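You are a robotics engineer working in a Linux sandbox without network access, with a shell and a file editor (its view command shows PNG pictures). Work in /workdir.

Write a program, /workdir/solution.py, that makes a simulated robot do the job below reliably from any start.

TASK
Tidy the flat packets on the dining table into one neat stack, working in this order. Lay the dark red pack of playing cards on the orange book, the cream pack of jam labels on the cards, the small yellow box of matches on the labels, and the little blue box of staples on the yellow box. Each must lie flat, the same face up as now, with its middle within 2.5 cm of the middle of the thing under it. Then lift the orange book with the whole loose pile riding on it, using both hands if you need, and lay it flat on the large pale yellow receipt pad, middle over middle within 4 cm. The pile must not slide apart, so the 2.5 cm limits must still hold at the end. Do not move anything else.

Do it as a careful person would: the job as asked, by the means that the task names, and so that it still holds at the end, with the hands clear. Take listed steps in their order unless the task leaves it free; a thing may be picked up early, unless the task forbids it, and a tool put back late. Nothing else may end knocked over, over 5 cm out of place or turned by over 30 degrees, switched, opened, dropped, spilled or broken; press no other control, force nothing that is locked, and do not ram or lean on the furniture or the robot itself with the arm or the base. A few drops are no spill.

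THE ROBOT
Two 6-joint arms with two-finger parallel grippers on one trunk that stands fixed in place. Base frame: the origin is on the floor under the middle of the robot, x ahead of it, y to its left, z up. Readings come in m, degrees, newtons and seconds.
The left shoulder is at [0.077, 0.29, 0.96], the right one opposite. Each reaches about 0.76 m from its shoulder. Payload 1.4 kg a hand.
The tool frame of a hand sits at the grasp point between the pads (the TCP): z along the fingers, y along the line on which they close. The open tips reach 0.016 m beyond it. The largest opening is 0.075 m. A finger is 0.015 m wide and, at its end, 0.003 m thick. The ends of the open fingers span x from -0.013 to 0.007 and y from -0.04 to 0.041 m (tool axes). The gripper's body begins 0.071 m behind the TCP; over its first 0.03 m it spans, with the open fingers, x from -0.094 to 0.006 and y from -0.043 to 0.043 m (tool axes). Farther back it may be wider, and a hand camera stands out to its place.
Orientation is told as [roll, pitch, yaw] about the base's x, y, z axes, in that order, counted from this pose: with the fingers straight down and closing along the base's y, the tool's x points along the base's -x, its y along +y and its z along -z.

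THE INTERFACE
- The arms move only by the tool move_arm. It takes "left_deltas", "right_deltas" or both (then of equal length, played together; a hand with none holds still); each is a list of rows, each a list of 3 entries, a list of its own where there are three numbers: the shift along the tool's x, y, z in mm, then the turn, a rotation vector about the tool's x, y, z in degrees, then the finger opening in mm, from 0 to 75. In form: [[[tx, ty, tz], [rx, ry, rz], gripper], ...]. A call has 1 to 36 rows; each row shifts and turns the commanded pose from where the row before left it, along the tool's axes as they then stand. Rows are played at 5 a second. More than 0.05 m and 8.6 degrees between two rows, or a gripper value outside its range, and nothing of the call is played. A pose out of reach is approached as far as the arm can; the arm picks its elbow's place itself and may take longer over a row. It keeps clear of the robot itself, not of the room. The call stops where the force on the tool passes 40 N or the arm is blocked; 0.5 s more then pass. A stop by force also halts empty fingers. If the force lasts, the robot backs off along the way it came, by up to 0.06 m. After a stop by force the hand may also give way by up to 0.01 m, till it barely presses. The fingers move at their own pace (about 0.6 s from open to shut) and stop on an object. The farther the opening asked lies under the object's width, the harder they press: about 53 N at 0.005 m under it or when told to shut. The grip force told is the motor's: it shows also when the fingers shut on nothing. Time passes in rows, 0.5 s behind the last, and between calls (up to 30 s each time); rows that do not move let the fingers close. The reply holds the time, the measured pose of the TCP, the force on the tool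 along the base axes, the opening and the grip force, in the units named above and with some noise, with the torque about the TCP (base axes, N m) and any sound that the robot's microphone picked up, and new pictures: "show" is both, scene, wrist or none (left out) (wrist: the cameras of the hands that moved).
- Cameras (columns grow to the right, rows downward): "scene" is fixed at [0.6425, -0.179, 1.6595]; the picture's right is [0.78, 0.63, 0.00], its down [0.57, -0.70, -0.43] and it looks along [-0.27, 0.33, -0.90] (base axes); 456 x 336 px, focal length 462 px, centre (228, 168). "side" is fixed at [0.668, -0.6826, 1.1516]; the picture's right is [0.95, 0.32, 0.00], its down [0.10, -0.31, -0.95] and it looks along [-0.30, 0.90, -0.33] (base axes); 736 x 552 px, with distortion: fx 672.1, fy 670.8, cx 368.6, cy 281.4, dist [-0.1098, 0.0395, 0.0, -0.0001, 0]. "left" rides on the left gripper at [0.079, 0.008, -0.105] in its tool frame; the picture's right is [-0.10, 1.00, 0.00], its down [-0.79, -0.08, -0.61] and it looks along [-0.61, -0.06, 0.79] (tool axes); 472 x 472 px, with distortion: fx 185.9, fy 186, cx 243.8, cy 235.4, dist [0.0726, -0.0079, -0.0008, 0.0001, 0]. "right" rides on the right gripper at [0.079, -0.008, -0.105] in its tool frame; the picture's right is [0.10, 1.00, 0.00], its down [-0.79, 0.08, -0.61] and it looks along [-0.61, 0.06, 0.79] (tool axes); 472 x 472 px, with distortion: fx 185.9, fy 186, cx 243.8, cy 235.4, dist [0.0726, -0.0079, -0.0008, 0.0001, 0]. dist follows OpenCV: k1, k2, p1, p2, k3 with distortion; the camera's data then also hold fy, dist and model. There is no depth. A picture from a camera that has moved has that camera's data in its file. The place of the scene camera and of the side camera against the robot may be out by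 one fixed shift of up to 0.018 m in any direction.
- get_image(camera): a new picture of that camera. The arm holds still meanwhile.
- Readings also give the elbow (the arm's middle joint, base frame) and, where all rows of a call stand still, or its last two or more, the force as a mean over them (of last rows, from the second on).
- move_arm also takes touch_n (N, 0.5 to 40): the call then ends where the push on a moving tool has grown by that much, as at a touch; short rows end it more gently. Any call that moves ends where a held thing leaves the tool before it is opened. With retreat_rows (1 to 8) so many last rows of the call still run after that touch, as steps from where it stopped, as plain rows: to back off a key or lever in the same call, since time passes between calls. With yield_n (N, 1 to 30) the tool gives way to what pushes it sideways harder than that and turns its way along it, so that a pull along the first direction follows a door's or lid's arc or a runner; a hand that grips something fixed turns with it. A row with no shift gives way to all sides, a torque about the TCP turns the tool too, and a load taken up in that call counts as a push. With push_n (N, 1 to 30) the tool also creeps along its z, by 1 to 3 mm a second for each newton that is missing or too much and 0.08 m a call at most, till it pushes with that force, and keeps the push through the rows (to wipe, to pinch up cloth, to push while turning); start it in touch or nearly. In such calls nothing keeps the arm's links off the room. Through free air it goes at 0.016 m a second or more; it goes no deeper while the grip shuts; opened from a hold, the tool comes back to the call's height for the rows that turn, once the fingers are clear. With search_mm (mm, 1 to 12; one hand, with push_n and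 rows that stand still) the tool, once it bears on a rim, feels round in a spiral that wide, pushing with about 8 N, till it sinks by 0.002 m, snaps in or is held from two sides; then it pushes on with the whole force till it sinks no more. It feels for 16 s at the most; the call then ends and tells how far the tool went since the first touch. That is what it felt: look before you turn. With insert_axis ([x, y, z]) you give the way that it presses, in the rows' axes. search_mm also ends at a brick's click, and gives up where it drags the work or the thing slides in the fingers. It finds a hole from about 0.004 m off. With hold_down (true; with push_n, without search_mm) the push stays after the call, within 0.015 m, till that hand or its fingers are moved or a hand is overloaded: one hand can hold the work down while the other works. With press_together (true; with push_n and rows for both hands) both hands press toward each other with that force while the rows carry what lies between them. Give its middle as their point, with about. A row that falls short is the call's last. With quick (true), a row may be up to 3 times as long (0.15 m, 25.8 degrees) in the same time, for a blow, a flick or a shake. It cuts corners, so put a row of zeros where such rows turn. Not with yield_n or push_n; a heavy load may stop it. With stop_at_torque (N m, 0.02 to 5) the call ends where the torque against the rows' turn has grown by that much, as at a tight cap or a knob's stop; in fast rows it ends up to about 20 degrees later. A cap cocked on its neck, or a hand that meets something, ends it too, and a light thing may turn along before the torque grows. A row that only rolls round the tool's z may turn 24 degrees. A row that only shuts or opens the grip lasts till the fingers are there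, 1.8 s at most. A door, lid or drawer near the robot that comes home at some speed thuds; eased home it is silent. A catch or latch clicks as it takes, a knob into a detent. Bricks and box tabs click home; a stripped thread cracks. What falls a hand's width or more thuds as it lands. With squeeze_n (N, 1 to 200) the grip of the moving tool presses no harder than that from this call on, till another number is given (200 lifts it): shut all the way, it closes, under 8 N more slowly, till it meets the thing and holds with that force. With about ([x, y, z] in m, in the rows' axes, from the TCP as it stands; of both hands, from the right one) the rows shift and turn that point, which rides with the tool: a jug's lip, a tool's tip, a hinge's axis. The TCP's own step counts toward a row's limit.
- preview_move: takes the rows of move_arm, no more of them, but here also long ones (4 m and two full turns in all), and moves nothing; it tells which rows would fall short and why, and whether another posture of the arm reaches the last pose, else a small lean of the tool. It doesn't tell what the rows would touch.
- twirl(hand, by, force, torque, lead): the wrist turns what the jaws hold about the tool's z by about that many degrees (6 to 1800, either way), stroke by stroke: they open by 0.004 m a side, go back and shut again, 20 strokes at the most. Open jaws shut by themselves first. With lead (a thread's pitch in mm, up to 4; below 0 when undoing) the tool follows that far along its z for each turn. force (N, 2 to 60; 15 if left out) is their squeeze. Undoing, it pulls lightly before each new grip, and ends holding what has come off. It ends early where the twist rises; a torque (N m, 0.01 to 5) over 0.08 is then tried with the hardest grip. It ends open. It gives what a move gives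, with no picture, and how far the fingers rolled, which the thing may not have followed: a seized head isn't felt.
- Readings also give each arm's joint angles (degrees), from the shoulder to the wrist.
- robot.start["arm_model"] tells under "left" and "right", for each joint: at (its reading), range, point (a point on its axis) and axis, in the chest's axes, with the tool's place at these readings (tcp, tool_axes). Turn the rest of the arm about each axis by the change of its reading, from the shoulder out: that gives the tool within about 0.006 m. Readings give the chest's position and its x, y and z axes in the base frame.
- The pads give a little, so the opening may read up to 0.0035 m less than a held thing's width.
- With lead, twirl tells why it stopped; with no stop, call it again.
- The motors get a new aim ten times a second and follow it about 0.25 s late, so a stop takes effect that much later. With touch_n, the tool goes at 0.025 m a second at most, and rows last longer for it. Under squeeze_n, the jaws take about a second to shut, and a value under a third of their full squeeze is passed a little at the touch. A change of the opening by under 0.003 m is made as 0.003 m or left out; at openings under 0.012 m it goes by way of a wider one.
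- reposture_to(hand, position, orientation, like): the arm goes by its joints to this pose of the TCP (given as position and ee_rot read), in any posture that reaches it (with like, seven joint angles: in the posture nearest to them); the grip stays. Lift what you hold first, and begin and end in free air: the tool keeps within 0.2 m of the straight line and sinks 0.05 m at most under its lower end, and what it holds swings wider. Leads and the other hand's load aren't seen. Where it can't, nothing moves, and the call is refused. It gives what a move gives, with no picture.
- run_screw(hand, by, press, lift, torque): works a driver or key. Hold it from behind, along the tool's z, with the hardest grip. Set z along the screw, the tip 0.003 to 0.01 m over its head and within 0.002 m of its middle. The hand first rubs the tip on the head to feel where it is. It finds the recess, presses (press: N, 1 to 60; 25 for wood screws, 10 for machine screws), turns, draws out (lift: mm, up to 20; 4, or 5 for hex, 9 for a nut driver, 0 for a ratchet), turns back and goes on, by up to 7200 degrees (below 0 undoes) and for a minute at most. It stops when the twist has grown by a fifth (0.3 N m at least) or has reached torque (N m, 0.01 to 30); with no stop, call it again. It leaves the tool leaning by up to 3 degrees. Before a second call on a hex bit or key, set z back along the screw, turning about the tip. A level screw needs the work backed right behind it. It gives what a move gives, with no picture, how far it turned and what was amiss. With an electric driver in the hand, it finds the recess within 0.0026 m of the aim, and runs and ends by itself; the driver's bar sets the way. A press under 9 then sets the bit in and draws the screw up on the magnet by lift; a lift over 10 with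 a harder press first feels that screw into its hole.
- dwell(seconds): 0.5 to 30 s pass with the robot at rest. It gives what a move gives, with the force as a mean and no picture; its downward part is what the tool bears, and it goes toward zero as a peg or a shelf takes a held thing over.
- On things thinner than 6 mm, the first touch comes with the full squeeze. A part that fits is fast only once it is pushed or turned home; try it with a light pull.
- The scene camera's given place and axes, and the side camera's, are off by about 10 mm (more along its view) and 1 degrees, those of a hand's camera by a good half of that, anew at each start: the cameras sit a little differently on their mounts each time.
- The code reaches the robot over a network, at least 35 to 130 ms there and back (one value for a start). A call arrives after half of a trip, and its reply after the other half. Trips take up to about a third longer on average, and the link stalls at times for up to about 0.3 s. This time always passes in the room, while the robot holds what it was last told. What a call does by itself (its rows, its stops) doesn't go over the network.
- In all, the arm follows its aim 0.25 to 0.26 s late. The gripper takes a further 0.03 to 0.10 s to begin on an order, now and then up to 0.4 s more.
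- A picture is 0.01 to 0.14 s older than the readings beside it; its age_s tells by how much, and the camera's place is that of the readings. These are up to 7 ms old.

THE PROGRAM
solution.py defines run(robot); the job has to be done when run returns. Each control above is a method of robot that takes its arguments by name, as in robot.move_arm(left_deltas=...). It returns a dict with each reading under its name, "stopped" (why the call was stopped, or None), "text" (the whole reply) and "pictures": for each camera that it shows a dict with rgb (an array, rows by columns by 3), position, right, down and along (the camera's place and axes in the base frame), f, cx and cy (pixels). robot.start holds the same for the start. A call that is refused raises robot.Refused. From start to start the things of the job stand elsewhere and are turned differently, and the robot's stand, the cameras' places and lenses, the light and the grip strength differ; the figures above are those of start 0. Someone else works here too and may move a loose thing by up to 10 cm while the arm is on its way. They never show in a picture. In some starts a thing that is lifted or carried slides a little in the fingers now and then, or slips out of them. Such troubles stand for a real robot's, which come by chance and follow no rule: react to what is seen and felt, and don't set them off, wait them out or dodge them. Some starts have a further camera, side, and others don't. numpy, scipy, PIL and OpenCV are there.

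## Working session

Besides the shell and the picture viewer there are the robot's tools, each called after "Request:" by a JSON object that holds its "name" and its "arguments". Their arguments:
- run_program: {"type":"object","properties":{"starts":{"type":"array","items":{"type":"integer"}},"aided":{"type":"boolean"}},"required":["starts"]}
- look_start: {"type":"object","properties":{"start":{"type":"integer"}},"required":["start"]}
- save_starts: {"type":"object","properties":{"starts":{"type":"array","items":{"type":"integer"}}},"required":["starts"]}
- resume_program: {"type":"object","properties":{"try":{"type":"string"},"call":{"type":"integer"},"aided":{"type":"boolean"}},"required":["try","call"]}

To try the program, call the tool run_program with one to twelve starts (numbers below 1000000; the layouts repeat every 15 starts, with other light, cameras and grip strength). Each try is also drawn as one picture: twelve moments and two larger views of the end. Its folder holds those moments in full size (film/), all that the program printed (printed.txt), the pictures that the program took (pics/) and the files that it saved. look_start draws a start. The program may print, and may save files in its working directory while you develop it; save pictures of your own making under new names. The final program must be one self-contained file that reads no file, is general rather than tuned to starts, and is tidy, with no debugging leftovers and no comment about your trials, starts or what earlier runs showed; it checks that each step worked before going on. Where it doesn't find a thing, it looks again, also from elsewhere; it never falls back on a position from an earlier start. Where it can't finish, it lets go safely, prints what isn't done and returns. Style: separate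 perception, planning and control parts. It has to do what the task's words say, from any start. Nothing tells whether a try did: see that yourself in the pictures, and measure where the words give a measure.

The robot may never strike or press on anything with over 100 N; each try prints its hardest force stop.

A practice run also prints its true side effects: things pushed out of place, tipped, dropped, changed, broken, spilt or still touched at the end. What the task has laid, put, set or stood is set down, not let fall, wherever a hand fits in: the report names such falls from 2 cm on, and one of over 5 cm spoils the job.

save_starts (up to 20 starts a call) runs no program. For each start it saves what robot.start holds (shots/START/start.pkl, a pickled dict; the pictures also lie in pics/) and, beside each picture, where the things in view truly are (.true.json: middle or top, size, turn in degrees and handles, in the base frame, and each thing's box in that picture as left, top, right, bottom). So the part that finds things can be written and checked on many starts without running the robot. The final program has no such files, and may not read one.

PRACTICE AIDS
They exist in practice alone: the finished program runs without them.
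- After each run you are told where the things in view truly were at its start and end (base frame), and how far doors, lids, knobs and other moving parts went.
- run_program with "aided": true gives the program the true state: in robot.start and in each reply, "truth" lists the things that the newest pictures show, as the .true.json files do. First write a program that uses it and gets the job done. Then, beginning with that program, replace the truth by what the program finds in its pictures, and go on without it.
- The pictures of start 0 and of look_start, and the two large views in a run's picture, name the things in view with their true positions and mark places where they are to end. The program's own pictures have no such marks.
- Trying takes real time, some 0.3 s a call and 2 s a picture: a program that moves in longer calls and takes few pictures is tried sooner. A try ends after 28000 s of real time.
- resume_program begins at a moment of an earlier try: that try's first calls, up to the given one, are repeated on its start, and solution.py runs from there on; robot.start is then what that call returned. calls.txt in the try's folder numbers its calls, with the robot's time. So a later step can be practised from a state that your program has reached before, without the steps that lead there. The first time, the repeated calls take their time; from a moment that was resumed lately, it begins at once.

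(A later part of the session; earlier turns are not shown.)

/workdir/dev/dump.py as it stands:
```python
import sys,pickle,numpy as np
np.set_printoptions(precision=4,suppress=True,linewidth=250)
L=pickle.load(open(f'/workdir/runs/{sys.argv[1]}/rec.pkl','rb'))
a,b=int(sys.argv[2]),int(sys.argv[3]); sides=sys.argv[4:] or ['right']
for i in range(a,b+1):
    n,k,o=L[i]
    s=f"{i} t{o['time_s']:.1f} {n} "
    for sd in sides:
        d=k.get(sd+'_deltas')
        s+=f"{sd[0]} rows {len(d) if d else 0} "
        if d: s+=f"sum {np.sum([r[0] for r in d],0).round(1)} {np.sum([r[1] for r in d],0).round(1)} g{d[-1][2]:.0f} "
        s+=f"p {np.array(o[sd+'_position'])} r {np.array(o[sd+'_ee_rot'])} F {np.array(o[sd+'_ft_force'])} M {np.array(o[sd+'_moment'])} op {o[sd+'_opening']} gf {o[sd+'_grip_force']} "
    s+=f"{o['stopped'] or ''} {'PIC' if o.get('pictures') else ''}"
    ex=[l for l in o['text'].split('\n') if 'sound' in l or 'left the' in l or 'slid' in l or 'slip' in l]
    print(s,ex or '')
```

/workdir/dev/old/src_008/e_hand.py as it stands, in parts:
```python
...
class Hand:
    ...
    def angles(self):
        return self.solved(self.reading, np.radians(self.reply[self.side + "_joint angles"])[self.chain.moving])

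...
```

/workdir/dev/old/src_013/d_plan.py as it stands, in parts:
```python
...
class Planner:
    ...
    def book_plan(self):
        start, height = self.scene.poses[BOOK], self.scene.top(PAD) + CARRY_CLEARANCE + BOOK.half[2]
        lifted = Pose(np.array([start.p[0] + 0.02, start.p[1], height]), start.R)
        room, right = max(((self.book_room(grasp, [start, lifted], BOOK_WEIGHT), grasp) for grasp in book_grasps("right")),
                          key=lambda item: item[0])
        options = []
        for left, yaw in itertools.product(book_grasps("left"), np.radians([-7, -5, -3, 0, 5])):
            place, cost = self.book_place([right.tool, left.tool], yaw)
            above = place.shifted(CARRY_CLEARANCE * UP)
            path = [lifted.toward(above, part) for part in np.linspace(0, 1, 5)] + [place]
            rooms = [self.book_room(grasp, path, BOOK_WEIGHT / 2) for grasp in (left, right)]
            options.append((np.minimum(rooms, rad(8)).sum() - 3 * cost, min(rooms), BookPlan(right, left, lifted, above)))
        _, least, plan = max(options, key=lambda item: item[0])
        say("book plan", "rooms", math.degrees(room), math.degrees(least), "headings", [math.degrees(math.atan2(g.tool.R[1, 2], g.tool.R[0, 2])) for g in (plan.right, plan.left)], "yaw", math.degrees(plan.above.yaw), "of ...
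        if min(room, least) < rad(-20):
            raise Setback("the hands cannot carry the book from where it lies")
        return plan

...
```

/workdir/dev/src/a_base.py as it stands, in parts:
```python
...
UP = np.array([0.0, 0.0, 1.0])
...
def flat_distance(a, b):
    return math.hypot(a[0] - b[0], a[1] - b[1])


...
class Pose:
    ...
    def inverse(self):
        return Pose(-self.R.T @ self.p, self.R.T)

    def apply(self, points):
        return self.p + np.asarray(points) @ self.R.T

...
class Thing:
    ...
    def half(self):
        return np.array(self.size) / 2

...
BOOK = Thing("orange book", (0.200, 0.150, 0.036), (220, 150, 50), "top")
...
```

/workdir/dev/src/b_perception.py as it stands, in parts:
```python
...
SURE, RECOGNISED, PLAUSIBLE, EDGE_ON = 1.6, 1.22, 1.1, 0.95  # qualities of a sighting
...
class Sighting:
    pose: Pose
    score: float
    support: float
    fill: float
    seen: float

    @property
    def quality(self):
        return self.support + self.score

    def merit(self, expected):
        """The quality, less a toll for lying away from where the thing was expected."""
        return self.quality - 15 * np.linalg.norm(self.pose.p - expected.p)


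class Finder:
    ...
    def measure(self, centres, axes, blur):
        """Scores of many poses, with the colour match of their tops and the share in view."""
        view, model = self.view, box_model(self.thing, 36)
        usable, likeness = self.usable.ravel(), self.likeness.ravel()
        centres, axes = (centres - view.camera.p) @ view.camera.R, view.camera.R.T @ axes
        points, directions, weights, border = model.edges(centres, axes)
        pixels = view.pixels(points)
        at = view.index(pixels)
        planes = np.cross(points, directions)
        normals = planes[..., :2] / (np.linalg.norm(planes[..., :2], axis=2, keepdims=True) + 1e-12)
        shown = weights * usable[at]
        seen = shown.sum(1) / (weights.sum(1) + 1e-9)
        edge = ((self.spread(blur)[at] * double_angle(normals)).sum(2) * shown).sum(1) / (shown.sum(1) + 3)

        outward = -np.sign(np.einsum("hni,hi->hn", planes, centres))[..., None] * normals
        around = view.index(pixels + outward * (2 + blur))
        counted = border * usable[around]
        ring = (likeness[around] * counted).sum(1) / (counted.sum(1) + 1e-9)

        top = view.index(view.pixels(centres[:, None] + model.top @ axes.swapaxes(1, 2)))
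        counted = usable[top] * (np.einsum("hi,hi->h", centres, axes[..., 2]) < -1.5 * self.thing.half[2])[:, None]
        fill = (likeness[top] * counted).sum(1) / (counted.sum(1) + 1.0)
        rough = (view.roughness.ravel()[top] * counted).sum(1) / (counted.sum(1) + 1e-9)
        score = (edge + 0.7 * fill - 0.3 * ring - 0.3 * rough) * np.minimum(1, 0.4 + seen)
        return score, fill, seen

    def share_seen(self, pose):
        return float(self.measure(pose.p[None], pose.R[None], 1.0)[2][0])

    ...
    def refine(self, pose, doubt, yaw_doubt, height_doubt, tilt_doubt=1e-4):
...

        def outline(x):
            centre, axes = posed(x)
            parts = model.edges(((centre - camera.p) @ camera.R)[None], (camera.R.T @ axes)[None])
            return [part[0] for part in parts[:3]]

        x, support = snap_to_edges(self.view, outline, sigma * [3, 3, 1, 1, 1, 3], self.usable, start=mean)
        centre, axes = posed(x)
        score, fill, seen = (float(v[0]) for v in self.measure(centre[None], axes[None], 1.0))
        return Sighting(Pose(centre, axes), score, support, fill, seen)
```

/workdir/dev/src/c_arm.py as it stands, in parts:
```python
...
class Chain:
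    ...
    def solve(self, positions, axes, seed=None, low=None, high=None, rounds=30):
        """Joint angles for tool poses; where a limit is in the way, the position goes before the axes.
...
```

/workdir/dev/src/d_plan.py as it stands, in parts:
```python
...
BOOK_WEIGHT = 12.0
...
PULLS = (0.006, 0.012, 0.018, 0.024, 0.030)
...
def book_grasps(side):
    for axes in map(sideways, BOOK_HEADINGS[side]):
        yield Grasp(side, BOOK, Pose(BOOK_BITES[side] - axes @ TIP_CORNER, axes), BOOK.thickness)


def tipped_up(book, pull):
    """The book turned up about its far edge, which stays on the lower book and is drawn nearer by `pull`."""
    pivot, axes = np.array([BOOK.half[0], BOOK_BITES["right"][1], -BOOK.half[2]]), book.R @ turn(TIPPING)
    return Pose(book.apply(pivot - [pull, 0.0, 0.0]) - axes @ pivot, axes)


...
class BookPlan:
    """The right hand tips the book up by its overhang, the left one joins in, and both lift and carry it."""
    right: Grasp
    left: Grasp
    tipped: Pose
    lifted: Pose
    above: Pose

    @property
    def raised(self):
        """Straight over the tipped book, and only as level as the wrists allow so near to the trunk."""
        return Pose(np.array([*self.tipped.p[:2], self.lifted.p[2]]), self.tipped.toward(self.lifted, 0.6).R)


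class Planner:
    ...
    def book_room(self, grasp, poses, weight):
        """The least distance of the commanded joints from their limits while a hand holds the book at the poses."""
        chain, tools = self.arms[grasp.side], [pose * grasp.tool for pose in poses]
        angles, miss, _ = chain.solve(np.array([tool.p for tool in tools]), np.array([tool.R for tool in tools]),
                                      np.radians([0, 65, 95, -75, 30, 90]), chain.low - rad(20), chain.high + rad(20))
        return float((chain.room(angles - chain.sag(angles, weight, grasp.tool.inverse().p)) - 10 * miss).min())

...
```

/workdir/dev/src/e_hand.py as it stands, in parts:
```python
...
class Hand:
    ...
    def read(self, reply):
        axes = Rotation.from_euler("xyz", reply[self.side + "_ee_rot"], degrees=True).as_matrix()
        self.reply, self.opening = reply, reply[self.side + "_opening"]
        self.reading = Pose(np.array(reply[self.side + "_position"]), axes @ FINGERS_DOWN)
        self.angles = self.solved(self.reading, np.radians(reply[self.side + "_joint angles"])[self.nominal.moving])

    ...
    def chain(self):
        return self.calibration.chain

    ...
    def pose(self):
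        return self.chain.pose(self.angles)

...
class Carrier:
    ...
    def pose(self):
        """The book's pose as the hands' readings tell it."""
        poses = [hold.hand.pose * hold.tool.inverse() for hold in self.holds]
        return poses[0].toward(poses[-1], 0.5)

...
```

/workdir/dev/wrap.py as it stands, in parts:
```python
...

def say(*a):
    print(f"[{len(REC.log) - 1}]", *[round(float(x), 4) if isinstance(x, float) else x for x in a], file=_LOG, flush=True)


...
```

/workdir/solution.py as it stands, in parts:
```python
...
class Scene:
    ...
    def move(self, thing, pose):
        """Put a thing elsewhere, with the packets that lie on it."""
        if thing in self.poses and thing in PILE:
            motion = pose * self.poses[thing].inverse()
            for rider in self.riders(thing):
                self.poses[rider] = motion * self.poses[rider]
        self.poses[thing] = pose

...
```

```bash
cd /workdir/dev; export OMP_NUM_THREADS=1; python3 dump.py 020_start5 135 146 right | cut -c1-250; awk 'length>120 {print FILENAME": "FNR": "$0}' src/*.py | grep -v "say(" | cut -c1-200
```

```text
135 t223.1 move_arm r rows 1 sum [-5.3 -0.2 -2.5] [-0.5 -0.6 -0. ] g0 p [ 0.5585 -0.0436  0.8865] r [ -0.4 -38.5   0.1] F [ 1.   0.8 -2.4] M [ 0.05 -0.01 -0.09] op 0.049 gf 11.3   
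136 t223.9 move_arm r rows 1 sum [2.  1.5 0.7] [-0. -0. -0.] g0 p [ 0.5584 -0.0434  0.8864] r [ -0.4 -38.6   0.1] F [ 2.   1.9 -0.9] M [ 0.02  0.   -0.05] op 0.049 gf 11.1   
137 t224.7 move_arm r rows 1 sum [0. 0. 0.] [0. 0. 0.] g0 p [ 0.5584 -0.0433  0.8865] r [ -0.4 -38.6   0.1] F [ 1.8  1.1 -1.1] M [-0.04  0.05 -0.02] op 0.049 gf 11.3  PIC 
138 t225.6 move_arm r rows 1 sum [2.2 1.1 3.3] [ 0.  0. -0.] g0 p [ 0.5606 -0.0404  0.888 ] r [  0.2 -39.3  -0.1] F [-1.1 -1.9 -0.4] M [-0.01  0.    0.04] op 0.049 gf 11.6   
139 t226.4 move_arm r rows 1 sum [ 3.6 -1.2  2.2] [ 0.1  0.2 -0.1] g0 p [ 0.5576 -0.0434  0.8791] r [ -0.2 -38.8   0. ] F [ 4.   2.2 -0.5] M [-0.05  0.04  0.  ] op 0.049 gf 11.6   
140 t227.1 move_arm r rows 1 sum [0.7 1.3 2.7] [-0. -0. -0.] g0 p [ 0.5581 -0.0424  0.8792] r [ -0.1 -39.    0. ] F [ 3.8  2.6 -0.9] M [-0.04  0.09 -0.01] op 0.049 gf 11.8   
141 t227.9 move_arm r rows 1 sum [1.1 0.4 2.3] [ 0.  0. -0.] g0 p [ 0.5588 -0.0423  0.8796] r [  0.  -39.1  -0.1] F [ 0.4 -1.2  0.7] M [-0.02  0.02  0.01] op 0.049 gf 11.1   
142 t228.6 move_arm r rows 1 sum [1.5 0.1 2. ] [ 0.  0. -0.] g0 p [ 0.5597 -0.0411  0.8795] r [  0.2 -39.4  -0.1] F [-7.4 -4.4 -1.7] M [ 0.07 -0.02 -0.05] op 0.049 gf 11.5   
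143 t229.4 move_arm r rows 1 sum [ 1.9 -0.4  1.6] [ 0.1  0.3 -0.1] g0 p [ 0.5609 -0.0409  0.8803] r [  0.4 -39.7  -0.3] F [1.7 1.  1.2] M [0.   0.01 0.01] op 0.049 gf 11.2   
144 t230.3 move_arm r rows 2 sum [-5.2 -1.4 -8.6] [-0.1 -0.3  0.1] g0 p [ 0.5581 -0.0428  0.8799] r [ -0.1 -38.9   0.1] F [-5.6 -3.4 -4.1] M [ 0.05 -0.07  0.01] op 0.049 gf 12.3   
145 t231.9 move_arm r rows 5 sum [-20.3   0.8 -25.3] [0.2 0.1 0. ] g0 p [ 0.5576 -0.0431  0.9083] r [ -0.4 -38.5   0.3] F [-0.2 -0.4 -2.9] M [ 0.02 -0.06 -0.02] op 0.049 gf 11.2   
146 t234.8 move_arm r rows 11 sum [  42.8 -136.2   14. ] [ -9.6   1.4 -11.7] g0 p [ 0.5503 -0.1789  0.8767] r [  0.6 -37.1  14.5] F [ 7.7  2.4 -0.2] M [-0.02  0.08 -0.12] op 0.049 gf 11.1   
src/c_arm.py: 90:                 step = np.linalg.solve(used @ used.swapaxes(1, 2) + (0.03 * scale) ** 2 * np.eye(6), used @ miss)[..., 0]
src/d_plan.py: 14: TIPPING = np.radians([2.5, 9.5, 0.0])  # raises the book's near left corner for a finger, too little for the pile to slide
src/d_plan.py: 124:                 angles[left], miss, askew = chain.solve(positions[left] + rise * UP, axes[left], angles[left], rounds=16)
src/d_plan.py: 218:         """What it costs in clearance from the pad's support and in the joints' room to hold the tipped book with both hands."""
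src/d_plan.py: 232:         lifted, tips = Pose(np.array([start.p[0] + 0.02, start.p[1], height]), start.R), [tipped_up(start, p) for p in PULLS]
src/d_plan.py: 233:         right = max(book_grasps("right"), key=lambda grasp: self.book_room(grasp, [start, tips[2], lifted], BOOK_WEIGHT / 2))
src/e_hand.py: 220:         share, centre = (0.5, [0.0, y, 0.0]) if len(self.holds) > 1 else (BOOK.half[0] / (BOOK.half[0] - x), [x, 0.02, 0.0])
src/f_job.py: 59:             if not legs or all(map(hand.follow, legs)) and flat_distance(hand.pose.p, hand.chain.pose(legs[-1][-1]).p) < 0.02:
src/f_job.py: 136:         """A thing's pose, if the hand's newest picture clearly shows that share of it near where it is believed to be."""
src/f_job.py: 295:         self.scene.move(BOOK, sighting.pose if sighting.quality > 1.45 or sighting.merit(expected) > RECOGNISED else expected)
```

```bash
cd /workdir/dev; python3 - <<'EOF'
def sub(f, a, b, n=1):
    s = open(f).read(); assert s.count(a) >= 1, (f, a); open(f, "w").write(s.replace(a, b))
sub("src/a_base.py", '''
    @property
    def tilt(self):
        return math.acos(min(1.0, self.R[2, 2]))
''', '')
sub("wrap.py", "def say(*a):", "Pose.tilt = property(lambda self: math.acos(min(1.0, self.R[2, 2])))\n\n\ndef say(*a):")
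p = "src/b_perception.py"
sub(p, "trials", "guesses")
sub(p, "    fill: float\n", "")
sub(p, '"""Scores of many poses, with the colour match of their tops and the share in view."""', '"""Scores of many poses, and the share of each that is in view."""')
sub(p, "return score, fill, seen", "return score, seen")
sub(p, "pose.R[None], 1.0)[2][0])", "pose.R[None], 1.0)[1][0])")
sub(p, "score, fill, seen = (float", "score, seen = (float")
sub(p, "score, support, fill, seen)", "score, support, seen)")
sub("src/c_arm.py", '''                step = np.linalg.solve(used @ used.swapaxes(1, 2) + (0.03 * scale) ** 2 * np.eye(6), used @ miss)[..., 0]
''', '''                damped = used @ used.swapaxes(1, 2) + (0.03 * scale) ** 2 * np.eye(6)
                step = np.linalg.solve(damped, used @ miss)[..., 0]
''')
p = "src/d_plan.py"
sub(p, "# raises the book's near left corner for a finger, too little for the pile to slide", "# makes room for a finger under the book, too little for the pile to slide")
sub(p, '''                angles[left], miss, askew = chain.solve(positions[left] + rise * UP, axes[left], angles[left], rounds=16)
''', '''                angles[left], miss, askew = chain.solve(positions[left] + rise * UP, axes[left], angles[left],
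                                                        rounds=16)
''')
sub(p, '"""What it costs in clearance from the pad\'s support and in the joints\' room to hold the tipped book with both hands."""', '"""The cost, in clearance beside the pad and in the joints\' room, of both hands holding the tipped book."""')
sub(p, '''        lifted, tips = Pose(np.array([start.p[0] + 0.02, start.p[1], height]), start.R), [tipped_up(start, p) for p in PULLS]
        right = max(book_grasps("right"), key=lambda grasp: self.book_room(grasp, [start, tips[2], lifted], BOOK_WEIGHT / 2))
''', '''        lifted = Pose(np.array([start.p[0] + 0.02, start.p[1], height]), start.R)
        tips = [tipped_up(start, pull) for pull in PULLS]
        right = max(book_grasps("right"),
                    key=lambda grasp: self.book_room(grasp, [start, tips[2], lifted], BOOK_WEIGHT / 2))
''')
sub("src/e_hand.py", '''        share, centre = (0.5, [0.0, y, 0.0]) if len(self.holds) > 1 else (BOOK.half[0] / (BOOK.half[0] - x), [x, 0.02, 0.0])
        return share * BOOK_WEIGHT, hold.tool.inverse().apply(centre)
''', '''        alone = len(self.holds) == 1
        share, centre = (BOOK.half[0] / (BOOK.half[0] - x), [x, 0.02, 0.0]) if alone else (0.5, [0.0, y, 0.0])
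        return share * BOOK_WEIGHT, hold.tool.inverse().apply(centre)
''')
p = "src/f_job.py"
sub(p, '''            if not legs or all(map(hand.follow, legs)) and flat_distance(hand.pose.p, hand.chain.pose(legs[-1][-1]).p) < 0.02:
                return
''', '''            if not legs:
                return
            if all(map(hand.follow, legs)) and flat_distance(hand.pose.p, hand.chain.pose(legs[-1][-1]).p) < 0.02:
                return
''')
sub(p, '"""A thing\'s pose, if the hand\'s newest picture clearly shows that share of it near where it is believed to be."""', '"""A thing\'s pose, if the hand\'s newest picture clearly shows that share of it near its believed place."""')
sub(p, '''        self.scene.move(BOOK, sighting.pose if sighting.quality > 1.45 or sighting.merit(expected) > RECOGNISED else expected)
''', '''        convincing = sighting.quality > SURE - 0.15 or sighting.merit(expected) > RECOGNISED
        self.scene.move(BOOK, sighting.pose if convincing else expected)
''')
EOF
grep -n "\.fill" *.py | head; python3 final.py; sed -n 1,20p ../solution.py
```

```text
_all.py:223:        cv2.fillConvexPoly(mask, cv2.convexHull(np.rint(self.pixels(local)).astype(np.int32)), 1)
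ev1.py:20:            res.append(dict(s=s,k=k,ok=o,first=x is S[0],err=x.pose.p-tp.p,dyaw=wrap(x.pose.yaw-tp.yaw,math.pi),score=x.score,support=x.support,fill=x.fill,seen=x.seen,tseen=seen,col=np.median(top,0)))
ev1.py:22:            print(s,k,'MISS',round(seen,2),[(o,round(x.score,2),round(x.support,2),round(x.fill,2)) for x,o in zip(S,ok)])
lines.py:26:    cv2.fillPoly(m,[np.array([[185,205],[215,205],[215,300],[280,300],[280,205],[315,205],[425,300],[425,370],[350,420],[350,472],[150,472],[150,420],[80,370],[80,300]])],1)
q1.py:11:        s=f.refine(known,d,rad(2),0.004,tilt); print(d,tilt,(s.pose.p-known.p)*1000,np.degrees(turn_vector(s.pose.R)),f"{s.score:.2f} {s.support:.2f} {s.fill:.2f} {s.seen:.2f} q {s.quality:.2f}")
q1.py:12:for s in f.search(known.p,(0.022,0.022),0.008,0.0,rad(6),count=2): print((s.pose.p-known.p)*1000,np.degrees(turn_vector(s.pose.R)),f"{s.score:.2f} {s.support:.2f} {s.fill:.2f} {s.seen:.2f} q {s.quality:.2f}")
unused import numpy
stored only: set()
lines 1857 longest [119, 119, 119, 119, 119, 120, 120, 120]
[]
"""Stack four packets on the orange book, then lay the book with its pile on the receipt pad.

The file has four parts: geometry and the known things, perception, planning and control.
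Lengths are in metres and angles in radians unless a name says otherwise.
"""
import contextlib
import copy
import functools
import itertools
import math
import re
from dataclasses import dataclass, replace

import cv2
import numpy as np
from scipy.spatial.transform import Rotation

# ======================================================================================
# Geometry and the known things
# ======================================================================================
```

Request:
{"name": "run_program", "arguments": {"starts": [200,201,202,203,204,205,206,207,208,209,210,211], "aided": false}}

```text
start 200: the program ran to its end; ended at 488 s after 309 calls; force stops 0; side effects: none; picture: runs/021_start200/film.png
truly, at the start (base frame, m): pack of playing cards middle [0.414, 0.261, 0.758], turned 180.0 degrees; confitures cookery book middle [0.57, -0.04, 0.808], turned 90.0 degrees; pack of jam labels middle [0.392, -0.081, 0.754], turned -90.0 degrees; box of matches middle [0.397, 0.112, 0.76], turned 42.0 degrees; box of staples middle [0.382, 0.018, 0.757], turned 51.0 degrees; pad of rent receipts middle [0.64, 0.18, 0.829], turned 180.0 degrees; pains cookery book middle [0.57, -0.01, 0.77], turned 90.0 degrees; conserves cookery book middle [0.64, 0.18, 0.803], turned 92.0 degrees; red display book cover middle [0.63, 0.206, 0.782], turned to -0.0 degrees (shut 0.0, open 170.0); red display book middle [0.63, 0.198, 0.765], turned -90.0 degrees; black lead middle [0.578, -0.328, 0.752]; torch button middle [0.649, 0.41, 0.77], slid to -0.0 (shut 0.0, open 0.002)
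truly, at the end (base frame, m): pack of playing cards middle [0.612, 0.171, 0.879], turned -112.0 degrees; confitures cookery book middle [0.614, 0.171, 0.853], turned 7.0 degrees; pack of jam labels middle [0.611, 0.172, 0.891], turned 158.0 degrees; box of matches middle [0.61, 0.172, 0.905], turned -21.0 degrees; box of staples middle [0.613, 0.171, 0.923], turned -17.0 degrees; pad of rent receipts middle [0.64, 0.18, 0.829], turned 180.0 degrees; laptop lid middle [0.618, -0.449, 0.776], turned to -0.0 degrees (shut 0.0, open 130.0); black lead middle [0.578, -0.328, 0.752]; black laptop middle [0.618, -0.455, 0.76], turned -3.0 degrees; torch button middle [0.649, 0.41, 0.77], slid to -0.0 (shut 0.0, open 0.002)
truly, parts that move: red display book cover turns from 0 (shut) to 170 (open) degrees: -0 at the start, -0 to -0 on the way, -0 at the end; torch button slides from 0 (shut) to 2 (open) mm: -0 at the start, -0 to -0 on the way, -0 at the end; laptop lid turns from 0 (shut) to 130 (open) degrees: -0 at the start, -0 to -0 on the way, -0 at the end; torch crank turns from 0 (shut) to 360 (open) degrees: 0 at the start, 0 to 0 on the way, 0 at the end
Done: the book lies on the pad with its pile.

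start 201: the program ran to its end; ended at 468 s after 296 calls; force stops 0; side effects: none; picture: runs/021_start201/film.png
truly, at the start (base frame, m): pack of playing cards middle [0.353, 0.319, 0.758], turned 180.0 degrees; confitures cookery book middle [0.57, -0.09, 0.808], turned 90.0 degrees; pack of jam labels middle [0.411, -0.17, 0.754], turned -113.0 degrees; box of matches middle [0.378, 0.021, 0.76], turned 24.0 degrees; box of staples middle [0.403, -0.061, 0.757], turned 25.0 degrees; pad of rent receipts middle [0.64, 0.13, 0.829], turned 180.0 degrees; pains cookery book middle [0.57, -0.06, 0.77], turned 90.0 degrees; black lead middle [0.578, -0.378, 0.752]; conserves cookery book middle [0.64, 0.13, 0.803], turned 92.0 degrees
truly, at the end (base frame, m): pack of playing cards middle [0.616, 0.129, 0.879], turned 53.0 degrees; confitures cookery book middle [0.617, 0.13, 0.853], turned 1.0 degrees; pack of jam labels middle [0.618, 0.131, 0.891], turned 143.0 degrees; box of matches middle [0.613, 0.134, 0.905], turned -36.0 degrees; box of staples middle [0.617, 0.135, 0.923], turned -31.0 degrees; pad of rent receipts middle [0.64, 0.13, 0.829], turned 180.0 degrees; black lead middle [0.578, -0.378, 0.752]; laptop lid middle [0.618, -0.499, 0.776], turned to -0.0 degrees (shut 0.0, open 130.0); black laptop middle [0.618, -0.505, 0.76], turned -3.0 degrees; teaspoon middle [0.64, 0.558, 0.754], turned -100.0 degrees; torch button middle [0.649, 0.36, 0.77], slid to -0.0 (shut 0.0, open 0.002)
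truly, parts that move: laptop lid turns from 0 (shut) to 130 (open) degrees: -0 at the start, -0 to -0 on the way, -0 at the end; torch button slides from 0 (shut) to 2 (open) mm: -0 at the start, -0 to -0 on the way, -0 at the end; red display book cover turns from 0 (shut) to 170 (open) degrees: -0 at the start, -0 to -0 on the way, -0 at the end; torch crank turns from 0 (shut) to 360 (open) degrees: 0 at the start, 0 to 0 on the way, 0 at the end
Done: the book lies on the pad with its pile.

start 202: the program ran to its end; ended at 725 s after 418 calls; force stops 0; side effects: none; picture: runs/021_start202/film.png
truly, at the start (base frame, m): pack of playing cards middle [0.356, 0.352, 0.758], turned 180.0 degrees; confitures cookery book middle [0.57, -0.04, 0.808], turned 90.0 degrees; pack of jam labels middle [0.452, -0.176, 0.754], turned -180.0 degrees; box of matches middle [0.406, 0.206, 0.76], turned 35.0 degrees; box of staples middle [0.351, 0.007, 0.757], turned -69.0 degrees; pad of rent receipts middle [0.64, 0.18, 0.829], turned 180.0 degrees; pains cookery book middle [0.57, -0.01, 0.77], turned 90.0 degrees; conserves cookery book middle [0.64, 0.18, 0.803], turned 92.0 degrees; red display book cover middle [0.63, 0.206, 0.782], turned to -0.0 degrees (shut 0.0, open 170.0); red display book middle [0.63, 0.198, 0.765], turned -90.0 degrees; torch button middle [0.649, 0.41, 0.77], slid to -0.0 (shut 0.0, open 0.002)
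truly, at the end (base frame, m): pack of playing cards middle [0.61, 0.183, 0.879], turned 81.0 degrees; confitures cookery book middle [0.61, 0.179, 0.853], turned 3.0 degrees; pack of jam labels middle [0.615, 0.186, 0.891], turned 171.0 degrees; box of matches middle [0.61, 0.187, 0.905], turned -9.0 degrees; box of staples middle [0.61, 0.186, 0.923], turned 173.0 degrees; pad of rent receipts middle [0.641, 0.187, 0.829], turned -176.0 degrees; laptop lid middle [0.618, -0.449, 0.776], turned to -0.0 degrees (shut 0.0, open 130.0); black lead middle [0.578, -0.328, 0.752]; black laptop middle [0.618, -0.455, 0.76], turned -3.0 degrees; teaspoon middle [0.64, 0.608, 0.754], turned -100.0 degrees
truly, parts that move: red display book cover turns from 0 (shut) to 170 (open) degrees: -0 at the start, -0 to -0 on the way, -0 at the end; torch button slides from 0 (shut) to 2 (open) mm: -0 at the start, -0 to -0 on the way, -0 at the end; laptop lid turns from 0 (shut) to 130 (open) degrees: -0 at the start, -0 to -0 on the way, -0 at the end; torch crank turns from 0 (shut) to 360 (open) degrees: 0 at the start, 0 to 0 on the way, 0 at the end
Setback: the pack of playing cards is not where it was.
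Done: the book lies on the pad with its pile.

start 203: the program ran to its end; ended at 624 s after 384 calls; force stops 0; side effects: none; picture: runs/021_start203/film.png
truly, at the start (base frame, m): pack of playing cards middle [0.425, 0.257, 0.758], turned 180.0 degrees; confitures cookery book middle [0.57, -0.14, 0.808], turned 90.0 degrees; pack of jam labels middle [0.389, -0.272, 0.754], turned 3.0 degrees; box of matches middle [0.393, 0.012, 0.76], turned 175.0 degrees; box of staples middle [0.384, -0.186, 0.757], turned 82.0 degrees; pad of rent receipts middle [0.64, 0.08, 0.829], turned 180.0 degrees; pains cookery book middle [0.57, -0.11, 0.77], turned 90.0 degrees; black lead middle [0.578, -0.428, 0.752]; conserves cookery book middle [0.64, 0.08, 0.803], turned 92.0 degrees; red display book cover middle [0.63, 0.106, 0.782], turned to -0.0 degrees (shut 0.0, open 170.0); red display book middle [0.63, 0.098, 0.765], turned -90.0 degrees
truly, at the end (base frame, m): pack of playing cards middle [0.635, 0.102, 0.879], turned -87.0 degrees; confitures cookery book middle [0.634, 0.104, 0.853], turned -15.0 degrees; pack of jam labels middle [0.635, 0.104, 0.891], turned 3.0 degrees; box of matches middle [0.635, 0.106, 0.905], turned -174.0 degrees; box of staples middle [0.635, 0.108, 0.923], turned 6.0 degrees; pad of rent receipts middle [0.657, 0.1, 0.829], turned -174.0 degrees; black lead middle [0.578, -0.428, 0.752]; laptop lid middle [0.618, -0.549, 0.776], turned to -0.0 degrees (shut 0.0, open 130.0); black laptop middle [0.618, -0.555, 0.76], turned -3.0 degrees; teaspoon middle [0.64, 0.508, 0.754], turned -100.0 degrees
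truly, parts that move: red display book cover turns from 0 (shut) to 170 (open) degrees: -0 at the start, -0 to -0 on the way, -0 at the end; laptop lid turns from 0 (shut) to 130 (open) degrees: -0 at the start, -0 to -0 on the way, -0 at the end; torch button slides from 0 (shut) to 2 (open) mm: -0 at the start, -0 to -0 on the way, -0 at the end; torch crank turns from 0 (shut) to 360 (open) degrees: 0 at the start, 0 to 0 on the way, 0 at the end
Setback: the pack of playing cards is not where it was.
Done: the book lies on the pad with its pile.

start 204: the program ran to its end; ended at 574 s after 335 calls; force stops 0; side effects: none; picture: runs/021_start204/film.png
truly, at the start (base frame, m): pack of playing cards middle [0.367, 0.277, 0.758], turned 180.0 degrees; confitures cookery book middle [0.57, -0.09, 0.808], turned 90.0 degrees; pack of jam labels middle [0.419, -0.213, 0.754], turned 0.0 degrees; box of matches middle [0.409, 0.084, 0.76], turned -69.0 degrees; box of staples middle [0.422, -0.014, 0.757], turned 80.0 degrees; pad of rent receipts middle [0.64, 0.13, 0.829], turned 180.0 degrees; pains cookery book middle [0.57, -0.06, 0.77], turned 90.0 degrees; conserves cookery book middle [0.64, 0.13, 0.803], turned 92.0 degrees; red display book cover middle [0.63, 0.156, 0.782], turned to -0.0 degrees (shut 0.0, open 170.0); red display book middle [0.63, 0.148, 0.765], turned -90.0 degrees; black lead middle [0.578, -0.378, 0.752]
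truly, at the end (base frame, m): pack of playing cards middle [0.614, 0.121, 0.879], turned -126.0 degrees; confitures cookery book middle [0.617, 0.121, 0.853], turned 8.0 degrees; pack of jam labels middle [0.615, 0.123, 0.891], turned -36.0 degrees; box of matches middle [0.615, 0.12, 0.905], turned -36.0 degrees; box of staples middle [0.611, 0.119, 0.923], turned 141.0 degrees; pad of rent receipts middle [0.64, 0.13, 0.829], turned -180.0 degrees; black lead middle [0.578, -0.378, 0.752]; laptop lid middle [0.618, -0.499, 0.776], turned to -0.0 degrees (shut 0.0, open 130.0); black laptop middle [0.618, -0.505, 0.76], turned -3.0 degrees; teaspoon middle [0.64, 0.558, 0.754], turned -100.0 degrees; torch button middle [0.649, 0.36, 0.77], slid to -0.0 (shut 0.0, open 0.002)
truly, parts that move: red display book cover turns from 0 (shut) to 170 (open) degrees: -0 at the start, -0 to -0 on the way, -0 at the end; laptop lid turns from 0 (shut) to 130 (open) degrees: -0 at the start, -0 to -0 on the way, -0 at the end; torch button slides from 0 (shut) to 2 (open) mm: -0 at the start, -0 to -0 on the way, -0 at the end; torch crank turns from 0 (shut) to 360 (open) degrees: 0 at the start, 0 to 0 on the way, 0 at the end
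Setback: the pack of playing cards is not where it was.
Done: the book lies on the pad with its pile.

start 205: the program ran to its end; ended at 582 s after 350 calls; force stops 0; side effects: none; picture: runs/021_start205/film.png
truly, at the start (base frame, m): pack of playing cards middle [0.422, 0.309, 0.758], turned -180.0 degrees; confitures cookery book middle [0.57, -0.09, 0.808], turned 90.0 degrees; pack of jam labels middle [0.476, -0.243, 0.754], turned 8.0 degrees; box of matches middle [0.353, 0.148, 0.76], turned -93.0 degrees; box of staples middle [0.417, -0.073, 0.757], turned 67.0 degrees; pad of rent receipts middle [0.64, 0.13, 0.829], turned 180.0 degrees; pains cookery book middle [0.57, -0.06, 0.77], turned 90.0 degrees; conserves cookery book middle [0.64, 0.13, 0.803], turned 92.0 degrees; black lead middle [0.578, -0.378, 0.752]; red display book cover middle [0.63, 0.156, 0.782], turned to -0.0 degrees (shut 0.0, open 170.0); red display book middle [0.63, 0.148, 0.765], turned -90.0 degrees
truly, at the end (base frame, m): pack of playing cards middle [0.615, 0.12, 0.879], turned -98.0 degrees; confitures cookery book middle [0.615, 0.116, 0.853], turned 11.0 degrees; pack of jam labels middle [0.615, 0.12, 0.891], turned -8.0 degrees; box of matches middle [0.614, 0.119, 0.905], turned 172.0 degrees; box of staples middle [0.615, 0.121, 0.923], turned -7.0 degrees; pad of rent receipts middle [0.64, 0.13, 0.829], turned 180.0 degrees; black lead middle [0.578, -0.378, 0.752]; laptop lid middle [0.618, -0.499, 0.776], turned to -0.0 degrees (shut 0.0, open 130.0); black laptop middle [0.618, -0.505, 0.76], turned -3.0 degrees; teaspoon middle [0.64, 0.559, 0.754], turned -100.0 degrees; torch button middle [0.649, 0.36, 0.77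], slid to -0.0 (shut 0.0, open 0.002)
truly, parts that move: red display book cover turns from 0 (shut) to 170 (open) degrees: -0 at the start, -0 to -0 on the way, -0 at the end; laptop lid turns from 0 (shut) to 130 (open) degrees: -0 at the start, -0 to -0 on the way, -0 at the end; torch button slides from 0 (shut) to 2 (open) mm: -0 at the start, -0 to -0 on the way, -0 at the end; torch crank turns from 0 (shut) to 360 (open) degrees: 0 at the start, 0 to 0 on the way, 0 at the end
Done: the book lies on the pad with its pile.

start 206: the program ran to its end; ended at 565 s after 360 calls; force stops 0; side effects: none; picture: runs/021_start206/film.png
truly, at the start (base frame, m): pack of playing cards middle [0.437, 0.327, 0.758], turned 180.0 degrees; confitures cookery book middle [0.57, -0.09, 0.808], turned 90.0 degrees; pack of jam labels middle [0.487, -0.243, 0.754], turned 85.0 degrees; box of matches middle [0.365, 0.141, 0.76], turned 140.0 degrees; box of staples middle [0.401, -0.009, 0.757], turned 68.0 degrees; pad of rent receipts middle [0.64, 0.13, 0.829], turned 180.0 degrees; pains cookery book middle [0.57, -0.06, 0.77], turned 90.0 degrees
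truly, at the end (base frame, m): pack of playing cards middle [0.62, 0.119, 0.879], turned 53.0 degrees; confitures cookery book middle [0.622, 0.122, 0.853], turned 10.0 degrees; pack of jam labels middle [0.622, 0.12, 0.891], turned -21.0 degrees; box of matches middle [0.625, 0.123, 0.905], turned 162.0 degrees; box of staples middle [0.627, 0.123, 0.923], turned -14.0 degrees; pad of rent receipts middle [0.64, 0.13, 0.829], turned 180.0 degrees; black lead middle [0.578, -0.378, 0.752]; laptop lid middle [0.618, -0.499, 0.776], turned to -0.0 degrees (shut 0.0, open 130.0); black laptop middle [0.618, -0.505, 0.76], turned -3.0 degrees; teaspoon middle [0.64, 0.558, 0.754], turned -100.0 degrees; torch button middle [0.649, 0.36, 0.77], slid to -0.0 (shut 0.0, open 0.002)
truly, parts that move: laptop lid turns from 0 (shut) to 130 (open) degrees: -0 at the start, -0 to -0 on the way, -0 at the end; torch button slides from 0 (shut) to 2 (open) mm: -0 at the start, -0 to -0 on the way, -0 at the end; red display book cover turns from 0 (shut) to 170 (open) degrees: -0 at the start, -0 to -0 on the way, -0 at the end; torch crank turns from 0 (shut) to 360 (open) degrees: 0 at the start, 0 to 0 on the way, 0 at the end
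Done: the book lies on the pad with its pile.

start 207: the program ran to its end; ended at 449 s after 314 calls; force stops 0; side effects: none; picture: runs/021_start207/film.png
truly, at the start (base frame, m): pack of playing cards middle [0.352, 0.196, 0.758], turned 180.0 degrees; confitures cookery book middle [0.57, -0.09, 0.808], turned 90.0 degrees; pack of jam labels middle [0.445, -0.228, 0.754], turned -120.0 degrees; box of matches middle [0.358, -0.022, 0.76], turned 93.0 degrees; box of staples middle [0.421, -0.038, 0.757], turned 91.0 degrees; pad of rent receipts middle [0.64, 0.13, 0.829], turned 180.0 degrees; pains cookery book middle [0.57, -0.06, 0.77], turned 90.0 degrees; conserves cookery book middle [0.64, 0.13, 0.803], turned 92.0 degrees; red display book cover middle [0.63, 0.156, 0.782], turned to -0.0 degrees (shut 0.0, open 170.0); red display book middle [0.63, 0.148, 0.765], turned -90.0 degrees; black lead middle [0.578, -0.378, 0.752]
truly, at the end (base frame, m): pack of playing cards middle [0.619, 0.122, 0.879], turned 82.0 degrees; confitures cookery book middle [0.619, 0.123, 0.853], turned 5.0 degrees; pack of jam labels middle [0.618, 0.124, 0.891], turned 172.0 degrees; box of matches middle [0.617, 0.122, 0.905], turned -8.0 degrees; box of staples middle [0.617, 0.122, 0.923], turned 158.0 degrees; pad of rent receipts middle [0.64, 0.13, 0.829], turned 180.0 degrees; black lead middle [0.578, -0.378, 0.752]; laptop lid middle [0.618, -0.499, 0.776], turned to -0.0 degrees (shut 0.0, open 130.0); black laptop middle [0.618, -0.505, 0.76], turned -3.0 degrees; teaspoon middle [0.64, 0.558, 0.754], turned -100.0 degrees; torch button middle [0.649, 0.36, 0.77], slid to -0.0 (shut 0.0, open 0.002)
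truly, parts that move: red display book cover turns from 0 (shut) to 170 (open) degrees: -0 at the start, -0 to -0 on the way, -0 at the end; laptop lid turns from 0 (shut) to 130 (open) degrees: -0 at the start, -0 to -0 on the way, -0 at the end; torch button slides from 0 (shut) to 2 (open) mm: -0 at the start, -0 to -0 on the way, -0 at the end; torch crank turns from 0 (shut) to 360 (open) degrees: 0 at the start, 0 to 0 on the way, 0 at the end
Done: the book lies on the pad with its pile.

start 208: the program ran to its end; ended at 501 s after 341 calls; force stops 0; side effects: none; picture: runs/021_start208/film.png
truly, at the start (base frame, m): pack of playing cards middle [0.427, 0.222, 0.758], turned 180.0 degrees; confitures cookery book middle [0.57, -0.14, 0.808], turned 90.0 degrees; pack of jam labels middle [0.425, -0.243, 0.754], turned -9.0 degrees; box of matches middle [0.394, 0.016, 0.76], turned 152.0 degrees; box of staples middle [0.345, -0.206, 0.757], turned 96.0 degrees; pad of rent receipts middle [0.64, 0.08, 0.829], turned 180.0 degrees; pains cookery book middle [0.57, -0.11, 0.77], turned 90.0 degrees; conserves cookery book middle [0.64, 0.08, 0.803], turned 92.0 degrees; red display book cover middle [0.63, 0.106, 0.782], turned to -0.0 degrees (shut 0.0, open 170.0); red display book middle [0.63, 0.098, 0.765], turned -90.0 degrees
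truly, at the end (base frame, m): pack of playing cards middle [0.62, 0.074, 0.879], turned 81.0 degrees; confitures cookery book middle [0.621, 0.074, 0.853], turned 7.0 degrees; pack of jam labels middle [0.621, 0.076, 0.891], turned -9.0 degrees; box of matches middle [0.62, 0.075, 0.905], turned 170.0 degrees; box of staples middle [0.621, 0.075, 0.923], turned -10.0 degrees; pad of rent receipts middle [0.64, 0.08, 0.829], turned 180.0 degrees; black lead middle [0.578, -0.428, 0.752]; laptop lid middle [0.618, -0.549, 0.776], turned to -0.0 degrees (shut 0.0, open 130.0); black laptop middle [0.618, -0.555, 0.76], turned -3.0 degrees; teaspoon middle [0.64, 0.508, 0.754], turned -100.0 degrees
truly, parts that move: red display book cover turns from 0 (shut) to 170 (open) degrees: -0 at the start, -0 to -0 on the way, -0 at the end; laptop lid turns from 0 (shut) to 130 (open) degrees: -0 at the start, -0 to -0 on the way, -0 at the end; torch button slides from 0 (shut) to 2 (open) mm: -0 at the start, -0 to -0 on the way, -0 at the end; torch crank turns from 0 (shut) to 360 (open) degrees: 0 at the start, 0 to 0 on the way, 0 at the end
Done: the book lies on the pad with its pile.

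start 209: the program ran to its end; ended at 572 s after 344 calls; force stops 0; side effects: none; picture: runs/021_start209/film.png
truly, at the start (base frame, m): pack of playing cards middle [0.415, 0.237, 0.758], turned 180.0 degrees; confitures cookery book middle [0.57, -0.14, 0.808], turned 90.0 degrees; pack of jam labels middle [0.363, -0.293, 0.754], turned 95.0 degrees; box of matches middle [0.407, 0.028, 0.76], turned 169.0 degrees; box of staples middle [0.367, -0.146, 0.757], turned 99.0 degrees; pad of rent receipts middle [0.64, 0.08, 0.829], turned 180.0 degrees; pains cookery book middle [0.57, -0.11, 0.77], turned 90.0 degrees; conserves cookery book middle [0.64, 0.08, 0.803], turned 92.0 degrees; red display book cover middle [0.63, 0.106, 0.782], turned to -0.0 degrees (shut 0.0, open 170.0); red display book middle [0.63, 0.098, 0.765], turned -90.0 degrees; torch button middle [0.649, 0.31, 0.77], slid to -0.0 (shut 0.0, open 0.002); black lead middle [0.578, -0.428, 0.752]
truly, at the end (base frame, m): pack of playing cards middle [0.615, 0.075, 0.879], turned -98.0 degrees; confitures cookery book middle [0.617, 0.074, 0.853], turned 6.0 degrees; pack of jam labels middle [0.615, 0.075, 0.891], turned 172.0 degrees; box of matches middle [0.611, 0.076, 0.905], turned 173.0 degrees; box of staples middle [0.611, 0.074, 0.923], turned -7.0 degrees; pad of rent receipts middle [0.64, 0.08, 0.829], turned 180.0 degrees; black lead middle [0.578, -0.428, 0.752]; laptop lid middle [0.618, -0.549, 0.776], turned to -0.0 degrees (shut 0.0, open 130.0); black laptop middle [0.618, -0.555, 0.76], turned -3.0 degrees; teaspoon middle [0.64, 0.508, 0.754], turned -100.0 degrees
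truly, parts that move: red display book cover turns from 0 (shut) to 170 (open) degrees: -0 at the start, -0 to -0 on the way, -0 at the end; torch button slides from 0 (shut) to 2 (open) mm: -0 at the start, -0 to -0 on the way, -0 at the end; laptop lid turns from 0 (shut) to 130 (open) degrees: -0 at the start, -0 to -0 on the way, -0 at the end; torch crank turns from 0 (shut) to 360 (open) degrees: 0 at the start, 0 to 0 on the way, 0 at the end
Done: the book lies on the pad with its pile.

start 210: the program ran to its end; ended at 515 s after 336 calls; force stops 0; side effects: none; picture: runs/021_start210/film.png
truly, at the start (base frame, m): pack of playing cards middle [0.426, 0.174, 0.758], turned 180.0 degrees; confitures cookery book middle [0.57, -0.04, 0.808], turned 90.0 degrees; pack of jam labels middle [0.386, -0.152, 0.754], turned -128.0 degrees; box of matches middle [0.387, 0.074, 0.76], turned -95.0 degrees; box of staples middle [0.406, -0.01, 0.757], turned -61.0 degrees; pad of rent receipts middle [0.64, 0.18, 0.829], turned 180.0 degrees; conserves cookery book middle [0.64, 0.18, 0.803], turned 92.0 degrees; red display book cover middle [0.63, 0.206, 0.782], turned to -0.0 degrees (shut 0.0, open 170.0); red display book middle [0.63, 0.198, 0.765], turned -90.0 degrees; pains cookery book middle [0.57, -0.01, 0.77], turned 90.0 degrees; black lead middle [0.578, -0.328, 0.752]; torch button middle [0.649, 0.41, 0.77], slid to -0.0 (shut 0.0, open 0.002)
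truly, at the end (base frame, m): pack of playing cards middle [0.62, 0.179, 0.879], turned 83.0 degrees; confitures cookery book middle [0.618, 0.179, 0.853], turned 2.0 degrees; pack of jam labels middle [0.623, 0.179, 0.891], turned 173.0 degrees; box of matches middle [0.625, 0.177, 0.905], turned 173.0 degrees; box of staples middle [0.627, 0.177, 0.923], turned -36.0 degrees; pad of rent receipts middle [0.64, 0.18, 0.829], turned 180.0 degrees; laptop lid middle [0.618, -0.449, 0.776], turned to -0.0 degrees (shut 0.0, open 130.0); black lead middle [0.578, -0.328, 0.752]; black laptop middle [0.618, -0.455, 0.76], turned -3.0 degrees; torch button middle [0.649, 0.41, 0.77], slid to -0.0 (shut 0.0, open 0.002); teaspoon middle [0.64, 0.608, 0.754], turned -100.0 degrees
truly, parts that move: red display book cover turns from 0 (shut) to 170 (open) degrees: -0 at the start, -0 to -0 on the way, -0 at the end; torch button slides from 0 (shut) to 2 (open) mm: -0 at the start, -0 to -0 on the way, -0 at the end; laptop lid turns from 0 (shut) to 130 (open) degrees: -0 at the start, -0 to -0 on the way, -0 at the end; torch crank turns from 0 (shut) to 360 (open) degrees: 0 at the start, 0 to 0 on the way, 0 at the end
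Setback: the box of staples is not where it was.
Done: the book lies on the pad with its pile.

start 211: the program ran to its end; ended at 456 s after 297 calls; force stops 0; side effects: none; picture: runs/021_start211/film.png
truly, at the start (base frame, m): pack of playing cards middle [0.36, 0.282, 0.758], turned 180.0 degrees; confitures cookery book middle [0.57, -0.09, 0.808], turned 90.0 degrees; pack of jam labels middle [0.446, -0.195, 0.754], turned -170.0 degrees; box of matches middle [0.417, 0.092, 0.76], turned -180.0 degrees; box of staples middle [0.399, -0.001, 0.757], turned -138.0 degrees; pad of rent receipts middle [0.64, 0.13, 0.829], turned 180.0 degrees; pains cookery book middle [0.57, -0.06, 0.77], turned 90.0 degrees; conserves cookery book middle [0.64, 0.13, 0.803], turned 92.0 degrees; red display book cover middle [0.63, 0.156, 0.782], turned to -0.0 degrees (shut 0.0, open 170.0); red display book middle [0.63, 0.148, 0.765], turned -90.0 degrees; black lead middle [0.578, -0.378, 0.752]
truly, at the end (base frame, m): pack of playing cards middle [0.612, 0.127, 0.879], turned -111.0 degrees; confitures cookery book middle [0.618, 0.13, 0.853], turned 1.0 degrees; pack of jam labels middle [0.613, 0.13, 0.891], turned 159.0 degrees; box of matches middle [0.61, 0.13, 0.905], turned 159.0 degrees; box of staples middle [0.611, 0.13, 0.923], turned 160.0 degrees; pad of rent receipts middle [0.64, 0.13, 0.829], turned 180.0 degrees; black lead middle [0.578, -0.378, 0.752]; laptop lid middle [0.618, -0.499, 0.776], turned to -0.0 degrees (shut 0.0, open 130.0); black laptop middle [0.618, -0.505, 0.76], turned -3.0 degrees; teaspoon middle [0.64, 0.558, 0.754], turned -100.0 degrees; torch button middle [0.649, 0.36, 0.77],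 slid to -0.0 (shut 0.0, open 0.002)
truly, parts that move: red display book cover turns from 0 (shut) to 170 (open) degrees: -0 at the start, -0 to -0 on the way, -0 at the end; laptop lid turns from 0 (shut) to 130 (open) degrees: -0 at the start, -0 to -0 on the way, -0 at the end; torch button slides from 0 (shut) to 2 (open) mm: -0 at the start, -0 to -0 on the way, -0 at the end; torch crank turns from 0 (shut) to 360 (open) degrees: 0 at the start, 0 to 0 on the way, 0 at the end
Done: the book lies on the pad with its pile.
```

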